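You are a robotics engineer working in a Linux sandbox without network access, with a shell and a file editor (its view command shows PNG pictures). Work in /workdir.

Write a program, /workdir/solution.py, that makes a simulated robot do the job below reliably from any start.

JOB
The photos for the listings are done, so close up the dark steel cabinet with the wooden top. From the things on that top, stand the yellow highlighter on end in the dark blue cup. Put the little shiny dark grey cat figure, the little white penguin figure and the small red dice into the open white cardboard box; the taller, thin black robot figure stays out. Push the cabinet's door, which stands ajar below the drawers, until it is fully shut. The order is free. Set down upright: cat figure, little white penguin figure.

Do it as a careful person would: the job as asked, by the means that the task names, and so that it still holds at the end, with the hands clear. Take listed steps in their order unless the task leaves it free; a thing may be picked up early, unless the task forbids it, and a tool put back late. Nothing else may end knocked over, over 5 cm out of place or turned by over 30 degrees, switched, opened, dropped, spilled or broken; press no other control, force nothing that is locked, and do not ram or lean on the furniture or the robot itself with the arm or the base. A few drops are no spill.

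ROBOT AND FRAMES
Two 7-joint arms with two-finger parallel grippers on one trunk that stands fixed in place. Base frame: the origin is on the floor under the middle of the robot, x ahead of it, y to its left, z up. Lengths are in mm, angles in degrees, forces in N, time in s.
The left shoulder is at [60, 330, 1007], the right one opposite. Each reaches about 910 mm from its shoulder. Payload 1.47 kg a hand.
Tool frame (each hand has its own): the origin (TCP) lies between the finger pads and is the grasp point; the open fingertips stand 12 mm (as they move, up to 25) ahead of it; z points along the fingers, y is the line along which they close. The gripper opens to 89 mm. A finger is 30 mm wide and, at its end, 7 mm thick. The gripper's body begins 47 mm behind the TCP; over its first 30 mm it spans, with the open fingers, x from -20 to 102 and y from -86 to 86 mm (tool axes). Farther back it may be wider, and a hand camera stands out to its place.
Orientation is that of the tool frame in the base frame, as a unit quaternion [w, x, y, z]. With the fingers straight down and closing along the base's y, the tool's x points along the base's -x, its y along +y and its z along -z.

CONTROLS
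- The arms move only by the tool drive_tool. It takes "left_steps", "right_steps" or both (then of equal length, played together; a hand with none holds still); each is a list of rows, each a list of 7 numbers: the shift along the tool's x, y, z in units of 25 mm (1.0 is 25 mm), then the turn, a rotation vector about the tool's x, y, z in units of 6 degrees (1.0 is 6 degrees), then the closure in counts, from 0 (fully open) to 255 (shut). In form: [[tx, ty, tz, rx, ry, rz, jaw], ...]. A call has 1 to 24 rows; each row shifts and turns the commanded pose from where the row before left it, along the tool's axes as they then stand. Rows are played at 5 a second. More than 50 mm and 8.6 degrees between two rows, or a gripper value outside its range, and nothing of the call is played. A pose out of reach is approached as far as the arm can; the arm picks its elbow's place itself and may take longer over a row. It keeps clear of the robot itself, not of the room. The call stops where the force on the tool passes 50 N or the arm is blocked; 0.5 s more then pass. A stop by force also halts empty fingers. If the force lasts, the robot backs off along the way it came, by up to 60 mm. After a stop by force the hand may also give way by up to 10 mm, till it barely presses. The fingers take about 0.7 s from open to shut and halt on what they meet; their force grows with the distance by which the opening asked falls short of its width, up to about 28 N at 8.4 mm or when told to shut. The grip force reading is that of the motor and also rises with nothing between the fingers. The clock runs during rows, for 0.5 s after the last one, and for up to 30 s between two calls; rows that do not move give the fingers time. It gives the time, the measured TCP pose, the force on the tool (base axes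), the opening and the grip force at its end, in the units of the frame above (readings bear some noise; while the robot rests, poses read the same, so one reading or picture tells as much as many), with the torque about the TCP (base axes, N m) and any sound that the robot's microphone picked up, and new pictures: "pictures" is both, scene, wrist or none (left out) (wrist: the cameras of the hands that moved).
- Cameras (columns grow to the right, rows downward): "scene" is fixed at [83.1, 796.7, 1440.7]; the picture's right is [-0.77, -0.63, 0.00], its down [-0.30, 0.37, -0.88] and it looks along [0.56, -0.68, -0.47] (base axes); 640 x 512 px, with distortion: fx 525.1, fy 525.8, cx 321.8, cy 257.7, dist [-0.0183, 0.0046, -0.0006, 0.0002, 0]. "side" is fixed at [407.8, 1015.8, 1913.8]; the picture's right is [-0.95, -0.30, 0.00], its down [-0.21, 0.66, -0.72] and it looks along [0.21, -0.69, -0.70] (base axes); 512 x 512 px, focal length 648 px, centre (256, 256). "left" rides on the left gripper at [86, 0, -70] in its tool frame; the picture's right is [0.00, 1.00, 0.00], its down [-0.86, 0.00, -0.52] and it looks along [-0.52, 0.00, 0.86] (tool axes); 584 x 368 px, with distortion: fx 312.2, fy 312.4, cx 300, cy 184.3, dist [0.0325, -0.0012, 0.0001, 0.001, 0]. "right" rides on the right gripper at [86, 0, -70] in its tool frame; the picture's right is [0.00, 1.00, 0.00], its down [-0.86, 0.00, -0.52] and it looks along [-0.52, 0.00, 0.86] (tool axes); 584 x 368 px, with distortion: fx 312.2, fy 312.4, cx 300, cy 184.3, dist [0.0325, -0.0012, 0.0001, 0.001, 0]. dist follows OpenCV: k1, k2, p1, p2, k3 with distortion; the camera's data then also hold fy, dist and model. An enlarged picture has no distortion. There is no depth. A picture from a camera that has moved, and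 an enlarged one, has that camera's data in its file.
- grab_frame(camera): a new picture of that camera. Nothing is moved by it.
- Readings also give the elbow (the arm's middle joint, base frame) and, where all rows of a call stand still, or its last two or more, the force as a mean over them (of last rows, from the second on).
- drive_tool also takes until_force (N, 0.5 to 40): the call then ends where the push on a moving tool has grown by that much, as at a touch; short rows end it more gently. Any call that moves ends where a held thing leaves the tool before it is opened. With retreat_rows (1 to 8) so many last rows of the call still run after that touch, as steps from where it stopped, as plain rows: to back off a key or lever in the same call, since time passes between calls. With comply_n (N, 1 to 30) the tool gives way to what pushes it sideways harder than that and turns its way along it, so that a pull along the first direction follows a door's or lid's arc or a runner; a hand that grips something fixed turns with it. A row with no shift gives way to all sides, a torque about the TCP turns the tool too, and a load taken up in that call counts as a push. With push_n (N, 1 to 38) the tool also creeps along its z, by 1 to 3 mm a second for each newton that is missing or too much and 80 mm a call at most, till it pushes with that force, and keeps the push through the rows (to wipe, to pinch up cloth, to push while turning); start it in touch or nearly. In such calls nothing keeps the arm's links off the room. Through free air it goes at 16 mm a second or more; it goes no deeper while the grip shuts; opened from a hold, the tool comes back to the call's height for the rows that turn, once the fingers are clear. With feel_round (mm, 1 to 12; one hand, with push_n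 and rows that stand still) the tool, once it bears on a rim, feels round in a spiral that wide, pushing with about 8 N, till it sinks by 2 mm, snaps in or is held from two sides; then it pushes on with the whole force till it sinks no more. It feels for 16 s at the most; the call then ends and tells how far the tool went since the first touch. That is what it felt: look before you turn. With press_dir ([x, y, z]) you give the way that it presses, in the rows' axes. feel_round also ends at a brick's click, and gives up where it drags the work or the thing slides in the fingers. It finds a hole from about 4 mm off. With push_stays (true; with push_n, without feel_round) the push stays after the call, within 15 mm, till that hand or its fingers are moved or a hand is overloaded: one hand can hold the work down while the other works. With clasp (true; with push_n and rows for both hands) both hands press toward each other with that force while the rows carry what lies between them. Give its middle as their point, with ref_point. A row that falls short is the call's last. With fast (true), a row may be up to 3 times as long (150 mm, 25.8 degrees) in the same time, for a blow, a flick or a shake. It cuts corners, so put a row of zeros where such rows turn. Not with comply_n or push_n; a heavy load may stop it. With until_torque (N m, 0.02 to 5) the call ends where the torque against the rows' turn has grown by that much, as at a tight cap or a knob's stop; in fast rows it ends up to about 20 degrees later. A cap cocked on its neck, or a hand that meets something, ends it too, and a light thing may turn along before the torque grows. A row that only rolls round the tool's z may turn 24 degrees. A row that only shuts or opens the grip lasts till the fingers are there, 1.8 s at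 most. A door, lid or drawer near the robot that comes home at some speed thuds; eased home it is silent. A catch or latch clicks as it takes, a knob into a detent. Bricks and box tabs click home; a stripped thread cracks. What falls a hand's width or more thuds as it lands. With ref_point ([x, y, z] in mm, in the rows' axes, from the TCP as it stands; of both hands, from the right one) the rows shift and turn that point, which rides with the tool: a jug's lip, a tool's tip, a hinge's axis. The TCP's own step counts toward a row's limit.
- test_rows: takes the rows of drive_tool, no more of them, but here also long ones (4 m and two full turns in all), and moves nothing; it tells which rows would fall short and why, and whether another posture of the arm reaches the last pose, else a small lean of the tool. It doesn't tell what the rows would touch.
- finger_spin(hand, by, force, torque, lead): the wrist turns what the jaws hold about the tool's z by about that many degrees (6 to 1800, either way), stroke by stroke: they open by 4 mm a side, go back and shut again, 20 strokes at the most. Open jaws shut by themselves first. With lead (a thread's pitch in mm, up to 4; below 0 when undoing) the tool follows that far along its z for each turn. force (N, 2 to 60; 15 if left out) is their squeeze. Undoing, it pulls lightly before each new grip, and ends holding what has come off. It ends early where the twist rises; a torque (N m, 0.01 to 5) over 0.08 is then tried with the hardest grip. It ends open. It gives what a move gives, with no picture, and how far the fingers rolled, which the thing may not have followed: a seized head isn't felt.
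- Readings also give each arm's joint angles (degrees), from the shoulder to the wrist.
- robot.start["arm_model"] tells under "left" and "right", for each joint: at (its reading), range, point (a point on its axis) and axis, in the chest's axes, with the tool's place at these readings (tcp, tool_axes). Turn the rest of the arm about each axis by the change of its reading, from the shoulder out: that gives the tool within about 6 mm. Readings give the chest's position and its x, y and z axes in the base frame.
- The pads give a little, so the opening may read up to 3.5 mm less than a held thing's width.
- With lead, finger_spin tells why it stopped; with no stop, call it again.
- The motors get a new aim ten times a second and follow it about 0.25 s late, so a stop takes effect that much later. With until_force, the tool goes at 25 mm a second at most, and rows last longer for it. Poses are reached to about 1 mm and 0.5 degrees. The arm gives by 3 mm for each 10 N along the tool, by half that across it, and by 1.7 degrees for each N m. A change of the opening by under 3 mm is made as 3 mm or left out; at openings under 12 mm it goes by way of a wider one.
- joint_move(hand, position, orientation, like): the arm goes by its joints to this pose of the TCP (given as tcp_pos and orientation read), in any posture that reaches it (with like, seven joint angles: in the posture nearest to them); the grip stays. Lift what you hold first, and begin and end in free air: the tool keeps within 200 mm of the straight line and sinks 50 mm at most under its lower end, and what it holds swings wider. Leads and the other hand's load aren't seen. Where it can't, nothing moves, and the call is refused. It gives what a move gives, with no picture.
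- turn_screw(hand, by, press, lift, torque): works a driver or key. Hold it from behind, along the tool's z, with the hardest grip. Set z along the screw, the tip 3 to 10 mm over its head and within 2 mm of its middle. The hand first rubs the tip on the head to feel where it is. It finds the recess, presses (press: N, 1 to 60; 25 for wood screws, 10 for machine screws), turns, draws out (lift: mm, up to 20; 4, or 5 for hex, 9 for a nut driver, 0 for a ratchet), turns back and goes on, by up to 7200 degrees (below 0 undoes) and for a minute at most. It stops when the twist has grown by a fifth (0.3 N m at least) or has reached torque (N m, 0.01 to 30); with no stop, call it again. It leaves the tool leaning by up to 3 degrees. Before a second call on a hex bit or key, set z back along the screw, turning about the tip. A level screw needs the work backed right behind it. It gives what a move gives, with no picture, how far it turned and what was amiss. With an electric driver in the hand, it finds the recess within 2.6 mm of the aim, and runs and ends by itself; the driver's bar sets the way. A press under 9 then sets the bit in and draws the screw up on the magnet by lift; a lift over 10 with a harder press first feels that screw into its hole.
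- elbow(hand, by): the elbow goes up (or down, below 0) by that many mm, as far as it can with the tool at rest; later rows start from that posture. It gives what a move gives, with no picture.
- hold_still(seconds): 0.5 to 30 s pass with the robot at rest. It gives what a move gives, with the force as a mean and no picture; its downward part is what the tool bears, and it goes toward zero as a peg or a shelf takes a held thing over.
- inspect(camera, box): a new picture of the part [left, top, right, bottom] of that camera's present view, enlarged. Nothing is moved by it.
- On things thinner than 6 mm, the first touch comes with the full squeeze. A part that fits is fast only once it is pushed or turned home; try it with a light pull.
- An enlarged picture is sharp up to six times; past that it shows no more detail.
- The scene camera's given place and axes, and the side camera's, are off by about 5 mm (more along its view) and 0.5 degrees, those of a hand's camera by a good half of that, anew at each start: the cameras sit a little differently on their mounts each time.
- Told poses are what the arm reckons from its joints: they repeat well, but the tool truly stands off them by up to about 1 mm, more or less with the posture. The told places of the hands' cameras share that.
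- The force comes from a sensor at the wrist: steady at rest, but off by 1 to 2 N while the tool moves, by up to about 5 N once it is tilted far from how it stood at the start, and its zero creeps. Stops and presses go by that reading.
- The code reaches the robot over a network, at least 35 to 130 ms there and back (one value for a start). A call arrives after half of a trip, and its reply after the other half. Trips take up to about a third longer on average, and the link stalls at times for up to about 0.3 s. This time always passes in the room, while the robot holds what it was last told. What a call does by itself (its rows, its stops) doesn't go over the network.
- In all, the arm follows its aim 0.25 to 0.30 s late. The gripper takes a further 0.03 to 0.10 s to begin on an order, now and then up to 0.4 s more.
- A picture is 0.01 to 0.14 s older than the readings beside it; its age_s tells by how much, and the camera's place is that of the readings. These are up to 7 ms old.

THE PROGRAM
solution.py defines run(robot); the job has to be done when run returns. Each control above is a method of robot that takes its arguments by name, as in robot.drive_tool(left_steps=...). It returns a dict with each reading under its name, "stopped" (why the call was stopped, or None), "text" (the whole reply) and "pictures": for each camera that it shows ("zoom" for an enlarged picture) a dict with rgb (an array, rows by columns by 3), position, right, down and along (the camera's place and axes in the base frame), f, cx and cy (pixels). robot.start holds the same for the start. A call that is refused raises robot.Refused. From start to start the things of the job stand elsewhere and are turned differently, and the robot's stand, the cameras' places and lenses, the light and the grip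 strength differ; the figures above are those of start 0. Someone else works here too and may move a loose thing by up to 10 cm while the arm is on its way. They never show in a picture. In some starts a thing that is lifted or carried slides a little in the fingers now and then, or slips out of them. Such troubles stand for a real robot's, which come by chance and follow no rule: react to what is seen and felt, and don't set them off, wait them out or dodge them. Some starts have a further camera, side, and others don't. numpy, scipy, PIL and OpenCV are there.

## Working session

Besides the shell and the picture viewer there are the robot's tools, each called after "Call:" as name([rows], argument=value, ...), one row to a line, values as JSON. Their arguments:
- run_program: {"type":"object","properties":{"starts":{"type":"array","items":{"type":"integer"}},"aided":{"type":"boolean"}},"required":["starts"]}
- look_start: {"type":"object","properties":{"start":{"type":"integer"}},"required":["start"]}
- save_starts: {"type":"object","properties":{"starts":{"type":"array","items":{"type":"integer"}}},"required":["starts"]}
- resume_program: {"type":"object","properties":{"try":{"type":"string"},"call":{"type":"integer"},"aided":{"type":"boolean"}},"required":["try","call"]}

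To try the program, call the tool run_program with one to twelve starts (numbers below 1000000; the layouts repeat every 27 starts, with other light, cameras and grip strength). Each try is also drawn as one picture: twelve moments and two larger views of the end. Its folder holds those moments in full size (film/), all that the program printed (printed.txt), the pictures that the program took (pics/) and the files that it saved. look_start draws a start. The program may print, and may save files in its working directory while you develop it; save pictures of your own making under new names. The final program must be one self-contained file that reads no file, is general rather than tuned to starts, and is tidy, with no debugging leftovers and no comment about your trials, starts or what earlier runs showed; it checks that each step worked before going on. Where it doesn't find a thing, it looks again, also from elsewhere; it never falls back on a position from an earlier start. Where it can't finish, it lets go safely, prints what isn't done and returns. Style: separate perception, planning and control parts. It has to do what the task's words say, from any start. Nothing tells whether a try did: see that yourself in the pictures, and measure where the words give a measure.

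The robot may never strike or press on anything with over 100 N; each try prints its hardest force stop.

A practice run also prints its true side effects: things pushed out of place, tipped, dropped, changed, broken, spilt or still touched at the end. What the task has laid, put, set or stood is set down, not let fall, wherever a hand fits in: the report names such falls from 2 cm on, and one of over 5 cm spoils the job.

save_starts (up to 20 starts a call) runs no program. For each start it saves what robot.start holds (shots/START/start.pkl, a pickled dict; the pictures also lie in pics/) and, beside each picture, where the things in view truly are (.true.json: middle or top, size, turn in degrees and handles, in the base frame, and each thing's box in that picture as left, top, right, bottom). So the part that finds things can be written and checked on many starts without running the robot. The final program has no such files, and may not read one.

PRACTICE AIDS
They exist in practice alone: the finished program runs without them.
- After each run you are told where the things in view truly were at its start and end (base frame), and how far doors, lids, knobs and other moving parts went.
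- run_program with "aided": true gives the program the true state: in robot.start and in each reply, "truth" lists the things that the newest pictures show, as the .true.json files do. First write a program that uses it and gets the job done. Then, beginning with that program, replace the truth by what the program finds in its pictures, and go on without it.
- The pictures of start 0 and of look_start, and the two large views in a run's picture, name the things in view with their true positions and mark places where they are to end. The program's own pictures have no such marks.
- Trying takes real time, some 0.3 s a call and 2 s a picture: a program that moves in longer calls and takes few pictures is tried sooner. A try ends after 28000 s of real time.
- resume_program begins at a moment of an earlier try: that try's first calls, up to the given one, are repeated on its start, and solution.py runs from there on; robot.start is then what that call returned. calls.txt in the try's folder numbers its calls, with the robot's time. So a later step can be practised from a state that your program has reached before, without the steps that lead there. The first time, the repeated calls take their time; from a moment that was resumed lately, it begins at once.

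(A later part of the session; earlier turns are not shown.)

```bash
cd /workdir && ls && wc -l src/*.py x_*.py *.py && cat src/10_models.py
```

```text
build.py
dev.py
kin0.py
lg.py
mont.py
off.py
pics
probe_lib.py
runs
shots
sol.py
solution.py
src
start0
t1.py
t2.py
t3.py
t4.py
t5.py
t6.py
t7.py
t8.py
tab.py
v
x_aid.py
x_dev.py
   218 src/10_models.py
    17 src/20_world.py
   256 src/30_planning.py
    88 src/32_paths.py
   282 src/34_grasps.py
    63 src/36_door.py
    88 src/40_control.py
   120 src/50_job.py
    44 x_aid.py
    22 x_dev.py
     7 build.py
    36 dev.py
    20 kin0.py
     3 lg.py
    11 mont.py
    36 off.py
    32 probe_lib.py
  1132 sol.py
  1198 solution.py
    21 t1.py
    24 t2.py
    11 t3.py
    29 t4.py
    20 t5.py
    16 t6.py
    28 t7.py
     6 t8.py
     9 tab.py
    44 x_aid.py
    22 x_dev.py
  3903 total
"""Clear the cabinet's top into the cup and the box, and push the cabinet's door shut.

Parts: models (sizes of the furniture, the things and the robot), perception (pictures to poses),
planning (grasps, set-downs and free paths), control (robot calls) and the job itself.
Lengths are in mm, poses are 4x4 matrices in the base frame, joint angles are in radians.
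"""
from collections import namedtuple
from copy import copy
from itertools import product

import cv2
import numpy as np
from scipy.optimize import least_squares
from scipy.sparse.csgraph import dijkstra
from scipy.spatial.transform import Rotation

# ======================================================================================
# MODELS
# ======================================================================================

HANDS = ("left", "right")
UP = np.array([0.0, 0.0, 1.0])


class Setback(Exception):
    """A step did not work out; the job looks again and plans anew."""


def shift(x=0.0, y=0.0, z=0.0):
    """Translation(s) as pose matrices; the arguments broadcast."""
    xyz = np.stack(np.broadcast_arrays(x, y, z), -1)
    pose = np.tile(np.eye(4), xyz.shape[:-1] + (1, 1))
    pose[..., :3, 3] = xyz
    return pose


def turn(axis, degrees):
    """Rotation(s) about the axis 'x', 'y' or 'z' as pose matrices."""
    angle = np.radians(degrees)
    i, j = {"x": (1, 2), "y": (2, 0), "z": (0, 1)}[axis]
    pose = np.tile(np.eye(4), np.shape(angle) + (1, 1))
    pose[..., i, i] = pose[..., j, j] = np.cos(angle)
    pose[..., j, i], pose[..., i, j] = np.sin(angle), -np.sin(angle)
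    return pose


def leaning(tilt):
    """Tool pointing down and leaning toward +x by `tilt` degrees, its camera on the +x side."""
    return turn("y", -np.asarray(tilt, float)) @ turn("x", 180)


def apply(pose, points):
    return np.asarray(points, float) @ pose[:3, :3].T + pose[:3, 3]


def moved(pose, offset):
    pose = pose.copy()
    pose[..., :3, 3] += offset
    return pose


def heading(vector):
    return np.degrees(np.arctan2(vector[..., 1], vector[..., 0]))


def norm(vectors):
    return np.linalg.norm(vectors, axis=-1)


def grid(*axes):
    """All combinations of the axes' values, one flat array per axis."""
    return [a.ravel() for a in np.meshgrid(*axes, indexing="ij")]


def beads(start, end, radius, gap):
    """A row of spheres (x, y, z, radius) at most `gap` apart."""
    count = int(np.ceil(norm(np.subtract(end, start)) / gap)) + 1
    return np.c_[np.linspace(start, end, count), np.full(count, radius)]


def placed(pose, spheres):
    return np.c_[apply(pose, spheres[:, :3]), spheres[:, 3]]


# ---- Furniture, in the cabinet's frame: origin under the door's hinge, x inward, y to the left.
TOP = 930.0
TOP_FRONT, TOP_BACK, TOP_RIGHT, TOP_LEFT = -3.0, 455.0, -305.0, 695.0
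DOOR_WIDTH, DOOR_THICKNESS, DOOR_BOTTOM, DOOR_TOP = 627.0, 20.0, 165.0, 600.0
CARCASS = ((-5, -1300, 0), (TOP_BACK, 700, TOP))
FIXTURES = (
    ((-66, -1000, 920), (TOP_BACK, TOP_RIGHT + 2, 1610)),   # light tent
    ((TOP_BACK, -1500, 0), (600, 1500, 2500)),              # wall
    ((412, -65, TOP), (TOP_BACK, 25, 1105)),                # socket, plug and hanging cord
    ((-38, -325, 640), (0, -105, 850)),                     # drawer handles
    ((-38, 200, 640), (0, 445, 850)),                       # drawer handles of the left neighbour
    ((-38, 35, 300), (0, 75, 490)),                         # its door handle
    ((-150, -1300, 600), (0, -630, 900)),                   # open drawers of the right neighbour
    ((-900, -1500, 0), (0, -700, 720)),                     # boxes on the floor
)
CORD = ((445, -28), (405, -45), (365, -78), (335, -118), (316, -160), (325, -198), (341, -235), (346, -275), (341, -303))

# ---- Things. Their frames have z along their axis and the origin at their foot.
CAT, PENGUIN, DICE, PEN = "cat figure", "penguin figure", "dice", "highlighter"
CUP, BOX, ROBOT_FIGURE = "cup", "box", "robot figure"
FIGURES = (CAT, PENGUIN)
BOX_HALF, BOX_HEIGHT, BOX_WALL, BOX_FLOOR = (85.0, 60.0), 60.0, 2.5, 3.0
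CUP_FOOT_RADIUS, CUP_RIM_RADIUS, CUP_HEIGHT, CUP_WALL, CUP_FLOOR = 35.0, 40.0, 110.0, 3.5, 4.0

# Length along the axis, height of the axis when lying, jaw opening to take it and to let it go, heights on
# the axis where it is pinched when standing and when lying, and spheres that stand in for it as an obstacle.
Shape = namedtuple("Shape", "length lying_height take_opening release_opening standing_holds lying_holds spheres")
SHAPES = {
    CAT: Shape(50, 9.0, 46, 27, (15, 22, 30, 37), (37,),
               np.array([(0, 0, 10, 12.0), (0, 0, 24, 9), (0, 0, 40, 11)])),
    PENGUIN: Shape(39, 8.5, 46, 28, (15, 21, 27, 32), (31,),
                   np.array([(0, 0, 11, 12.5), (0, 0, 20, 10), (0, 0, 31, 9)])),
    DICE: Shape(19, 9.5, 46, 28, (), (), np.array([(0, 0, 9.5, 14.0)])),
    PEN: Shape(99, 7.5, 42, 26, (), (10, 16, 45, 78),
               np.r_[beads((0, 0, 9), (0, 0, 24), 12, 8), beads((0, 0, 34), (0, 0, 92), 7.5, 8)]),
    ROBOT_FIGURE: Shape(75, 8.0, 0, 0, (), (), beads((0, 0, 12), (0, 0, 62), 19, 17)),
}


def is_upright(pose):
    return pose[2, 2] > 0.9


def lying_pose(name, x, y, direction, floor=TOP):
    """Pose of a thing that lies with its middle at (x, y) and its top end toward `direction`."""
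    shape = SHAPES[name]
    return shift(x, y, floor + shape.lying_height) @ turn("z", direction) @ turn("y", 90) @ shift(z=-shape.length / 2)


def middle(name, pose):
    return apply(pose, (0, 0, SHAPES[name].length / 2)) if name in SHAPES else pose[:3, 3]


# ---- Robot: stand, joint chain (modified DH: twist sign, length, offset) and link shapes.
STAND = (((-135, -465, 690), (175, 465, 740)), ((-100, -100, 0), (100, 100, 690)), ((-140, -35, 740), (-70, 35, 1900)))
SHOULDER = {"left": np.array([60.0, 330.0, 1007.0]), "right": np.array([60.0, -330.0, 1007.0])}
CHAIN = ((0, 0, 0), (-1, 0, 0), (1, 0, 293), (1, 52.5, 0), (1, 77.5, 342.5), (1, 0, 0), (-1, 76, 97))
FLANGE_TO_TCP, MOST_WRIST_DISTANCE = 149.8, 643.0
JOINT_LOW = np.radians([-168, -108, -168, 14, -168, -70, -168])
JOINT_HIGH = np.radians([168, 108, 168, 145, 168, 160, 168])
READING_SIGN = {"left": np.array([-1, 1, -1, -1, -1, 1, -1]), "right": np.array([1, 1, 1, -1, 1, 1, 1])}
READING_ZERO = np.array([0, 0, 0, 180.0, 0, 0, 0])
LINKS = (  # link, capsule ends and radius for the right arm; the left arm is its mirror image
    (0, (0, 0, -200), (0, 0, 0), 50), (0, (0, 0, 0), (0, 80, 0), 50),
    (1, (0, 0, 80), (0, -60, 80), 50), (1, (0, -60, 80), (0, -150, 0), 50),
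    (2, (0, 0, -140), (20, 0, -10), 50), (2, (52.5, 0, 0), (52.5, -78, 0), 47),
    (3, (0, 0, 78), (77.5, -80, 74), 47), (3, (77.5, -80, 74), (77.5, -90, 0), 48),
    (4, (0, 0, -230), (0, 0, -150), 43), (4, (0, 0, -150), (0, 52, -60), 39), (4, (0, 52, -60), (0, 52, 0), 41),
    (5, (0, 0, -30), (0, 0, 30), 42), (5, (0, 0, 0), (76, 0, 0), 42),
)
PAD_HALF_WIDTH, PAD_LENGTH, PAD_THICKNESS, FULL_OPENING = 16.0, 40.0, 7.0, 89.0
CAMERA_PLACE, CAMERA_TILT = np.array([86.0, 0.0, -70.0]), 31.2
CAMERA_ALONG = turn("y", -CAMERA_TILT)[:3, 2]


def other_hand(hand):
    return HANDS[1 - HANDS.index(hand)]


def link_spheres(hand):
    """The link that carries each sphere of the arm, and the spheres in their links' frames."""
    rows = [(link, beads(a, b, radius, 40)) for link, a, b, radius in LINKS]
    owner = np.concatenate([np.full(len(s), link) for link, s in rows])
    spheres = np.concatenate([s for _, s in rows])
    if hand == "left":
        spheres[np.arange(len(owner)), np.where(owner % 2, 2, 1)] *= -1
    return owner, spheres


def fingertip(opening):
    """How far the fingertips stand ahead of the TCP."""
    return 25.3 - 55 + np.sqrt(55 ** 2 - (opening / 2 - 9) ** 2)


def both_fingers(spheres):
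    return np.r_[spheres, spheres * (1, -1, 1, 1)]


def pad_spheres(opening):
    tip, y = fingertip(opening), opening / 2 + PAD_THICKNESS / 2
    rows = [beads((x, y, tip - 3.5), (x, y, tip - PAD_LENGTH + 3.5), 3.5, 6) for x in np.linspace(-12.5, 12.5, 5)]
    return both_fingers(np.concatenate(rows))


def housing_spheres(opening):
    """Close-fitting spheres for all of the gripper but its pads."""
    tip, half = fingertip(opening), opening / 2
    joint = np.array([0, half + 11, tip - 45])
    corner = (0, np.interp(opening, (0, 19, 54, 89), (47, 55, 69, 80)), np.interp(opening, (0, 19, 54, 89), (-42, -44, -53, -65)))
    finger = [beads((x, half + 9.5, tip - 13), (x, half + 9.5, tip - 40), 4.5, 7) for x in (-4, 4)]
    finger += [beads(joint + (x, 0, 0), (x, 22, -52), 6, 8) for x in (-9, 0, 9)]
    finger += [beads(joint, corner, 7.5, 8), beads(corner, (0, 45, -78), 7.5, 9)]
    body = []
    for z, back, front in ((-56, -11, 20), (-69, -13, 21), (-83, -15, 22), (-98, -18, 23)):
        outline = [(back, -42, z), (back, 42, z), (front, 42, z), (front, -42, z)]
        body += [beads(a, b, 10, 14)[1:] for a, b in zip(outline, outline[1:] + outline[:1])]
    body += [beads((4, -28, -56), (4, 28, -56), 10, 14), beads((0, -20, -122), (0, 20, -122), 35, 14)]
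    body += [beads((0, 0, -155), (0, 0, -250), 41, 24), [(0, 42, -160, 13)]]
    body += [beads((x, -13, z), (x, 13, z), 5, 9) for x, z in product((-51, -38), (-85, -99, -114))]
    body += [beads((35, 0, -120), (83, 0, -90), 7, 9), [(90.5, 0, -82, 20)]]
    return np.concatenate([both_fingers(np.concatenate(finger))] + body)


def hull_spheres(opening):
    """A few generous spheres that enclose the whole gripper."""
    tip, half = fingertip(opening), opening / 2
    finger = [(x, half + 5, tip - z, 14) for x, z in product((-8, 8), (9, 26))]
    finger += [(0, half + 11, tip - 48, 22), (0, 44 + 0.3 * opening, -45 - 0.2 * opening, 21),
               (4, 32, -72, 36), (2, 22, -115, 41)]
    body = [(4, 0, -72, 36), (-42, 0, -99, 29), (60, 0, -105, 20), (90.5, 0, -82, 22),
            (0, 5, -160, 50), (0, 0, -205, 45), (0, 0, -250, 44)]
    return np.r_[both_fingers(np.array(finger)), body]
```

```bash
cd /workdir && cat src/20_world.py src/30_planning.py src/32_paths.py
```

```text
class World:
    """What the robot believes: the cabinet's frame, the door's angle, the things' poses, its own postures."""

    def __init__(self, cabinet, postures):
        self.cabinet, self.door_angle, self.things, self.postures = cabinet, 0.0, {}, postures

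    def in_box(self, points):
        """Whether the points lie over the box's floor."""
        return np.all(np.abs(apply(np.linalg.inv(self.things[BOX]), points)[..., :2]) < BOX_HALF, -1)

    def with_idle_arm_parked(self, busy):
        world = copy(self)
        world.postures = {hand: q if hand == busy else PARKED[hand] for hand, q in self.postures.items()}
        return world


PARKED = {"left": np.radians([75, -55, 0, 45, 0, 100, 0.0]), "right": np.radians([-70, -55, 0, 45, 0, 100, 0.0])}
# ======================================================================================
# PLANNING
# ======================================================================================

# ---- Kinematics, for whole batches of postures at once.

def link_frames(hand, q):
    """Axes and origin (x, y, z, o) of each link for postures q of shape (n, 7)."""
    x, y, z = (np.tile(axis, (len(q), 1)) for axis in np.eye(3))
    origin, frames = np.tile(SHOULDER[hand], (len(q), 1)), []
    cosines, sines = np.cos(q.T)[..., None], np.sin(q.T)[..., None]
    for (twist, length, offset), c, s in zip(CHAIN, cosines, sines):
        if twist:
            y, z = twist * z, -twist * y
        origin = origin + length * x + offset * z
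        x, y = c * x + s * y, c * y - s * x
        frames.append((x, y, z, origin))
    return np.array(frames).transpose(2, 0, 3, 1)


def tool_poses(frames):
    poses = np.tile(np.eye(4), (len(frames), 1, 1))
    poses[:, :3] = frames[:, 6]
    return moved(poses, FLANGE_TO_TCP * poses[:, :3, 2])


def tool_at(hand, q):
    return tool_poses(link_frames(hand, q[None]))[0]


def solve_postures(hand, targets, q, rounds=30):
    """Least joint motion from q to the target poses, as the arm's own controller does it.

    Returns the postures and which of them reach their target inside the joint limits.
    """
    q, lever = q.copy(), 250.0
    todo, reached = np.arange(len(q)), np.zeros(len(q), bool)
    for _ in range(rounds):
        frames = link_frames(hand, q[todo])
        poses = tool_poses(frames)
        twist = Rotation.from_matrix(targets[todo, :3, :3] @ poses[:, :3, :3].transpose(0, 2, 1)).as_rotvec()
        error = np.c_[(targets[todo, :3, 3] - poses[:, :3, 3]) / lever, twist]
        reached[todo] = norm(error) < 5e-4
        keep = ~reached[todo]
        todo, frames, poses, error = todo[keep], frames[keep], poses[keep], error[keep]
        if not len(todo):
            break
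        axes, arms = frames[..., 2], (poses[:, None, :3, 3] - frames[..., 3]) / lever
        columns = np.concatenate([np.cross(axes, arms), axes], -1)
        damping = (1e-5 + 0.02 * norm(error) ** 2)[:, None, None] * np.eye(6)
        step = (columns @ np.linalg.solve(columns.transpose(0, 2, 1) @ columns + damping, error[..., None]))[..., 0]
        q[todo] += step / np.maximum(1, np.abs(step).max(1, keepdims=True) / 0.4)
        q[todo, 3] = np.minimum(q[todo, 3], JOINT_HIGH[3] + 0.05)
    return q, reached & within_limits(q)


def within_limits(q):
    return np.all((q > JOINT_LOW) & (q < JOINT_HIGH), -1)


def wrapped(angles):
    return (angles + np.pi) % (2 * np.pi) - np.pi


def fresh_postures(hand, targets, swivel):
    """Elbow-up postures for the targets, the elbow swung sideways by about `swivel` degrees."""
    wrist = targets[:, :3, 3] - 247 * targets[:, :3, 2] - SHOULDER[hand]
    q = np.tile(np.radians([0, 0, swivel, 70, 0, 50, 0.0]), (len(targets), 1))
    q[:, 0] = np.arctan2(wrist[:, 1], wrist[:, 0]) - 0.8 * np.radians(swivel)
    q[:, 1] = np.radians(15) - np.arctan2(wrist[:, 2] - 100, norm(wrist[:, :2]))
    poses = tool_poses(link_frames(hand, q))
    relative = poses[:, :3, :3].transpose(0, 2, 1) @ targets[:, :3, :3]
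    q[:, 6] = np.arctan2(relative[:, 1, 0] - relative[:, 0, 1], relative[:, 0, 0] + relative[:, 1, 1])
    q, _ = solve_postures(hand, targets, q)
    twisted = np.cos(q[:, 2]) < -0.2
    q[twisted, :3] = q[twisted, :3] * (1, -1, 1) + (np.pi, 0, np.pi)
    return solve_postures(hand, targets, wrapped(q), 1)


def wrist_distance(hand, targets):
    """Least distance of the wrist from the shoulder at these tool poses."""
    hub = targets[:, :3, 3] - 247 * targets[:, :3, 2] - SHOULDER[hand]
    along = np.sum(hub * targets[:, :3, 2], 1)
    return np.hypot(along, np.sqrt(np.maximum(norm(hub) ** 2 - along ** 2, 0)) - 76)


def blend(start, end, fractions):
    """Poses on the straight way from start to end."""
    fractions = np.asarray(fractions)[:, None]
    twist = Rotation.from_matrix(start[:3, :3].T @ end[:3, :3]).as_rotvec()
    poses = shift(*(start[:3, 3] + fractions * (end[:3, 3] - start[:3, 3])).T)
    poses[:, :3, :3] = start[:3, :3] @ Rotation.from_rotvec(fractions * twist).as_matrix()
    return poses


def pose_gap(a, b):
    """Distance and angle (degrees) between two poses."""
    return norm(a[:3, 3] - b[:3, 3]), np.degrees(Rotation.from_matrix(a[:3, :3].T @ b[:3, :3]).magnitude())


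# ---- Obstacles: functions that give the distance of points (3, ...) from them.

def in_frame(frame, points):
    """Coordinates of points in an upright frame."""
    (c, s), (ox, oy, oz) = frame[:2, 0].tolist(), frame[:3, 3].tolist()
    x, y = points[0] - ox, points[1] - oy
    return c * x + s * y, c * y - s * x, points[2] - oz


def block(frame, low, high):
    def distance(points):
        return np.sqrt(sum(np.maximum(np.abs(v - (a + b) / 2) - (b - a) / 2, 0) ** 2
                           for v, a, b in zip(in_frame(frame, points), low, high)))
    return distance


def box_walls(frame):
    def distance(points):
        x, y, z = in_frame(frame, points)
        x, y = np.abs(x) - (BOX_HALF[0] - BOX_WALL / 2), np.abs(y) - (BOX_HALF[1] - BOX_WALL / 2)
        aside = np.hypot(np.maximum(x, 0), np.maximum(y, 0)) - np.minimum(np.maximum(x, y), 0)
        return np.hypot(np.maximum(aside - BOX_WALL / 2, 0), np.maximum(z - BOX_HEIGHT, 0))
    return distance


def cup_wall(frame):
    def distance(points):
        x, y, z = in_frame(frame, points)
        radius = CUP_FOOT_RADIUS + (CUP_RIM_RADIUS - CUP_FOOT_RADIUS) * np.minimum(z / CUP_HEIGHT, 1) - CUP_WALL / 2
        return np.hypot(np.maximum(np.abs(np.hypot(x, y) - radius) - CUP_WALL / 2, 0), np.maximum(z - CUP_HEIGHT, 0))
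    return distance


def balls(spheres):
    spheres = spheres.tolist()

    def distance(points):
        nearest = np.inf
        for x, y, z, r in spheres:
            nearest = np.minimum(nearest, np.sqrt((points[0] - x) ** 2 + (points[1] - y) ** 2 + (points[2] - z) ** 2) - r)
        return nearest
    return distance


def door_blocks(cabinet, angle):
    frame = cabinet @ turn("z", -angle)
    return [block(frame, (0, -DOOR_WIDTH, DOOR_BOTTOM), (DOOR_THICKNESS, 0, DOOR_TOP)),
            block(frame, (-40, -600, 310), (0, -570, 480))]


def carried(poses, spheres):
    """Centres (3, n, m) of spheres that ride with each of the poses."""
    centres = poses[:, :3, :3].astype(np.float32) @ spheres[:, :3].T.astype(np.float32)
    return (centres + poses[:, :3, 3:].astype(np.float32)).transpose(1, 0, 2)


def least_gap(obstacles, centres, radii):
    gap = np.full(centres.shape[1], 1e3)
    for obstacle in obstacles:
        gap = np.minimum(gap, (obstacle(centres) - radii.astype(np.float32)).min(1))
    return gap


def gripper_gap(poses, opening, obstacles, enough=14.0):
    """Clearance of the gripper, exact where it is under `enough`."""
    hull, fine = hull_spheres(opening), np.r_[pad_spheres(opening), housing_spheres(opening)]
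    centres, gap = carried(poses, hull), np.full(len(poses), enough)
    for obstacle in obstacles:
        near = np.flatnonzero((least_gap([obstacle], centres, hull[:, 3]) < gap) & (gap > 0))
        for part in np.array_split(near, len(near) // 1000 + 1):
            gap[part] = np.minimum(gap[part], least_gap([obstacle], carried(poses[part], fine), fine[:, 3]))
    return gap


def shortfall(value, wanted, least):
    """Cost that grows from 0 at `wanted` to 1 at `least`, and is infinite beyond it."""
    lack = np.maximum((wanted - value) / (wanted - least), 0)
    return np.where(lack > 1, np.inf, lack ** 2)


class Space:
    """The room as one arm has to mind it."""

    ARMS = {hand: link_spheres(hand) for hand in HANDS}

    def __init__(self, world, hand, without=(), door=True):
        self.hand, self.cabinet = hand, world.cabinet
        other = other_hand(hand)
        frames = link_frames(other, world.postures[other][None])
        partner = np.r_[np.c_[self.arm_centres(other, frames)[:, 0].T, self.ARMS[other][1][:, 3]],
                        placed(tool_poses(frames)[0], hull_spheres(FULL_OPENING))]
        self.partner = balls(partner + (0, 0, 0, 20))
        self.stand = [block(np.eye(4), *corners) for corners in STAND]
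        self.carcass = block(world.cabinet, *CARCASS)
        self.obstacles = [block(world.cabinet, *corners) for corners in FIXTURES]
        cord = np.concatenate([beads((*a, TOP + 4), (*b, TOP + 4), 7, 25) for a, b in zip(CORD, CORD[1:])])
        self.obstacles.append(balls(placed(world.cabinet, cord)))
        if door:
            self.obstacles += door_blocks(world.cabinet, world.door_angle)
        for name, pose in world.things.items():
            if name not in without:
                self.obstacles.append(box_walls(pose) if name == BOX else cup_wall(pose) if name == CUP
                                      else balls(placed(pose, SHAPES[name].spheres)))

    @classmethod
    def arm_centres(cls, hand, frames):
        owner, spheres = cls.ARMS[hand]
        centres = np.einsum("nmij,mj->inm", frames[:, owner], np.c_[spheres[:, :3], np.ones(len(owner))])
        return centres.astype(np.float32)

    def arm_gap(self, q):
        """Clearance of the arm from the room, the other arm and itself."""
        frames, (owner, spheres) = link_frames(self.hand, q), self.ARMS[self.hand]
        centres, radii, hull = self.arm_centres(self.hand, frames), spheres[:, 3], hull_spheres(60)
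        hand = carried(tool_poses(frames), hull)
        free = owner > 0
        gap = least_gap(self.obstacles + self.stand + [self.carcass, self.partner], centres[..., free], radii[free])
        gap = np.minimum(gap, least_gap(self.stand + [self.partner], hand, hull[:, 3]))
        for inner, outer, outer_radii, slack in ((owner < 3, hand, hull[:, 3], 0),
                                                 (owner < 2, centres[..., owner > 3], radii[owner > 3], 5),
                                                 (owner == 4, hand[..., :-3], hull[:-3, 3], 10)):
            apart = np.sqrt(np.sum((centres[..., inner, None] - outer[:, :, None]) ** 2, 0))
            gap = np.minimum(gap, (apart - radii[inner, None] - outer_radii).min((1, 2)) + slack)
        return gap

    def travel_gap(self, q, opening, load=None):
        """Clearance of the whole arm, with what it holds (spheres in the tool's frame)."""
        poses, obstacles = tool_poses(link_frames(self.hand, q)), self.obstacles + [self.carcass]
        gap = np.minimum(self.arm_gap(q), gripper_gap(poses, opening, obstacles, 30.0))
        if load is not None:
            centres = carried(poses, load)
            gap = np.minimum(gap, least_gap(obstacles + [self.partner], centres, load[:, 3]))
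        return gap

    def postures(self, *stages):
        """Postures that follow each row of tool poses through the stages. Returns cost, first and last posture."""
        count = len(stages[0])
        cost, first, last = np.full(count, np.inf), np.zeros((count, 7)), np.zeros((count, 7))
        for swivel in (0, 35, -35, 70, -70):
            todo = np.flatnonzero(cost > 0.3 + abs(swivel) / 100)
            if not len(todo):
                break
            start, ok = fresh_postures(self.hand, stages[0][todo], swivel)
            todo, start = todo[ok], start[ok]
            q, worst = start, np.zeros(len(todo))
            for stage in stages if len(todo) else ():
                q, ok = solve_postures(self.hand, stage[todo], q, 12)
                margin = np.degrees(np.minimum(q - JOINT_LOW, JOINT_HIGH - q)[:, [0, 1, 2, 4, 5, 6]].min(1))
                here = 2 * shortfall(self.arm_gap(q), 35, 10) + shortfall(margin, 20, 3)
                worst = np.maximum(worst, np.where(ok, here, np.inf))
            worst += abs(swivel) / 200
            better = worst < cost[todo]
            cost[todo[better]], first[todo[better]], last[todo[better]] = worst[better], start[better], q[better]
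        return cost, first, last


# ---- Free paths in joint space.

JOINT_SWEEP = np.array([700, 700, 500, 500, 250, 280, 110.0])  # mm that a radian of each joint may move the hand


def between(a, b, step=12.0):
    return np.linspace(a, b, int(norm((b - a) * JOINT_SWEEP) / step) + 2)


def free_path(space, start, goal, opening, load=None):
    """Postures whose straight connections lead from start to goal with room to spare, or None.

    A load is kept low over the top, so that it would not fall far.
    """
    ends = np.array([start, goal])
    end_gaps = space.travel_gap(ends, opening, load)
    end_spots = apply(np.linalg.inv(space.cabinet), tool_poses(link_frames(space.hand, ends))[:, :3, 3])

    def is_free(q, room, headroom):
        from_ends = norm((q[:, None] - ends) * JOINT_SWEEP)
        needed = np.minimum(room, (np.minimum(end_gaps, room) - 1.5 + 0.04 * from_ends).min(1))
        free = space.travel_gap(q, opening, load) > needed
        if load is not None:
            spots = apply(np.linalg.inv(space.cabinet), tool_poses(link_frames(space.hand, q))[:, :3, 3])
            free &= (spots[:, 0] > min(end_spots[:, 0].min() - 8, 50)) & (spots[:, 2] < end_spots[:, 2].max() + headroom)
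        return free

    random = np.random.default_rng(0)
    for room, headroom in ((22, 60), (14, 120), (9, 300)):
        def leg_is_free(a, b):
            q = between(a, b)
            return is_free(q[::6], room, headroom).all() and is_free(q, room, headroom).all()

        if leg_is_free(start, goal):
            return [start, goal]
        stops = np.concatenate([raised_postures(space.hand, start, goal), tucked_postures(space.hand, start, goal),
                                scattered_postures(random, start, goal)])
        stops = stops[is_free(stops, room, headroom)]
        path = shortest_route(np.r_[ends, stops], leg_is_free)
        if path is not None:
            return path
    return None


def raised_postures(hand, start, goal):
    """Stops above and around the straight way of the tool."""
    fractions, dx, dy, dz = grid(np.linspace(0, 1, 5), (-60, 0, 60), (-60, 0, 60), (0, 45, 110))
    targets = moved(blend(tool_at(hand, start), tool_at(hand, goal), fractions), np.c_[dx, dy, dz])
    q, ok = solve_postures(hand, targets, start + fractions[:, None] * (goal - start))
    return q[ok]


def tucked_postures(hand, start, goal):
    """Stops with the arm partly or wholly folded up over its shoulder."""
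    along, folded = grid(np.linspace(0, 1, 5), (0.25, 0.5, 0.75, 1))
    q = start + along[:, None] * (goal - start)
    q[:, 1:6] += folded[:, None] * (PARKED[hand] - q)[:, 1:6]
    return q


def scattered_postures(random, start, goal, count=500):
    spread = random.uniform(0.05, 0.7, (count, 1)) * random.normal(size=(count, 7))
    q = start + random.uniform(0, 1, (count, 1)) * (goal - start) + spread
    return q[within_limits(q)]


def shortest_route(stops, leg_is_free, most_checks=250):
    """Shortest way from stop 0 to stop 1; legs are only checked once they lie on it."""
    length = norm((stops[:, None] - stops) * JOINT_SWEEP)
    cost, checked = length + length ** 2 / 2000 + 40, set()
    while len(checked) < most_checks:
        _, before = dijkstra(np.where(np.isfinite(cost), cost, 0), indices=0, return_predecessors=True)
        if before[1] < 0:
            return None
        route = [1]
        while route[0]:
            route.insert(0, before[route[0]])
        for leg in zip(route, route[1:]):
            if leg not in checked:
                checked.add(leg)
                if not leg_is_free(*stops[list(leg)]):
                    cost[leg] = cost[leg[::-1]] = np.inf
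                    break
        else:
            return list(stops[route])
    return None
```

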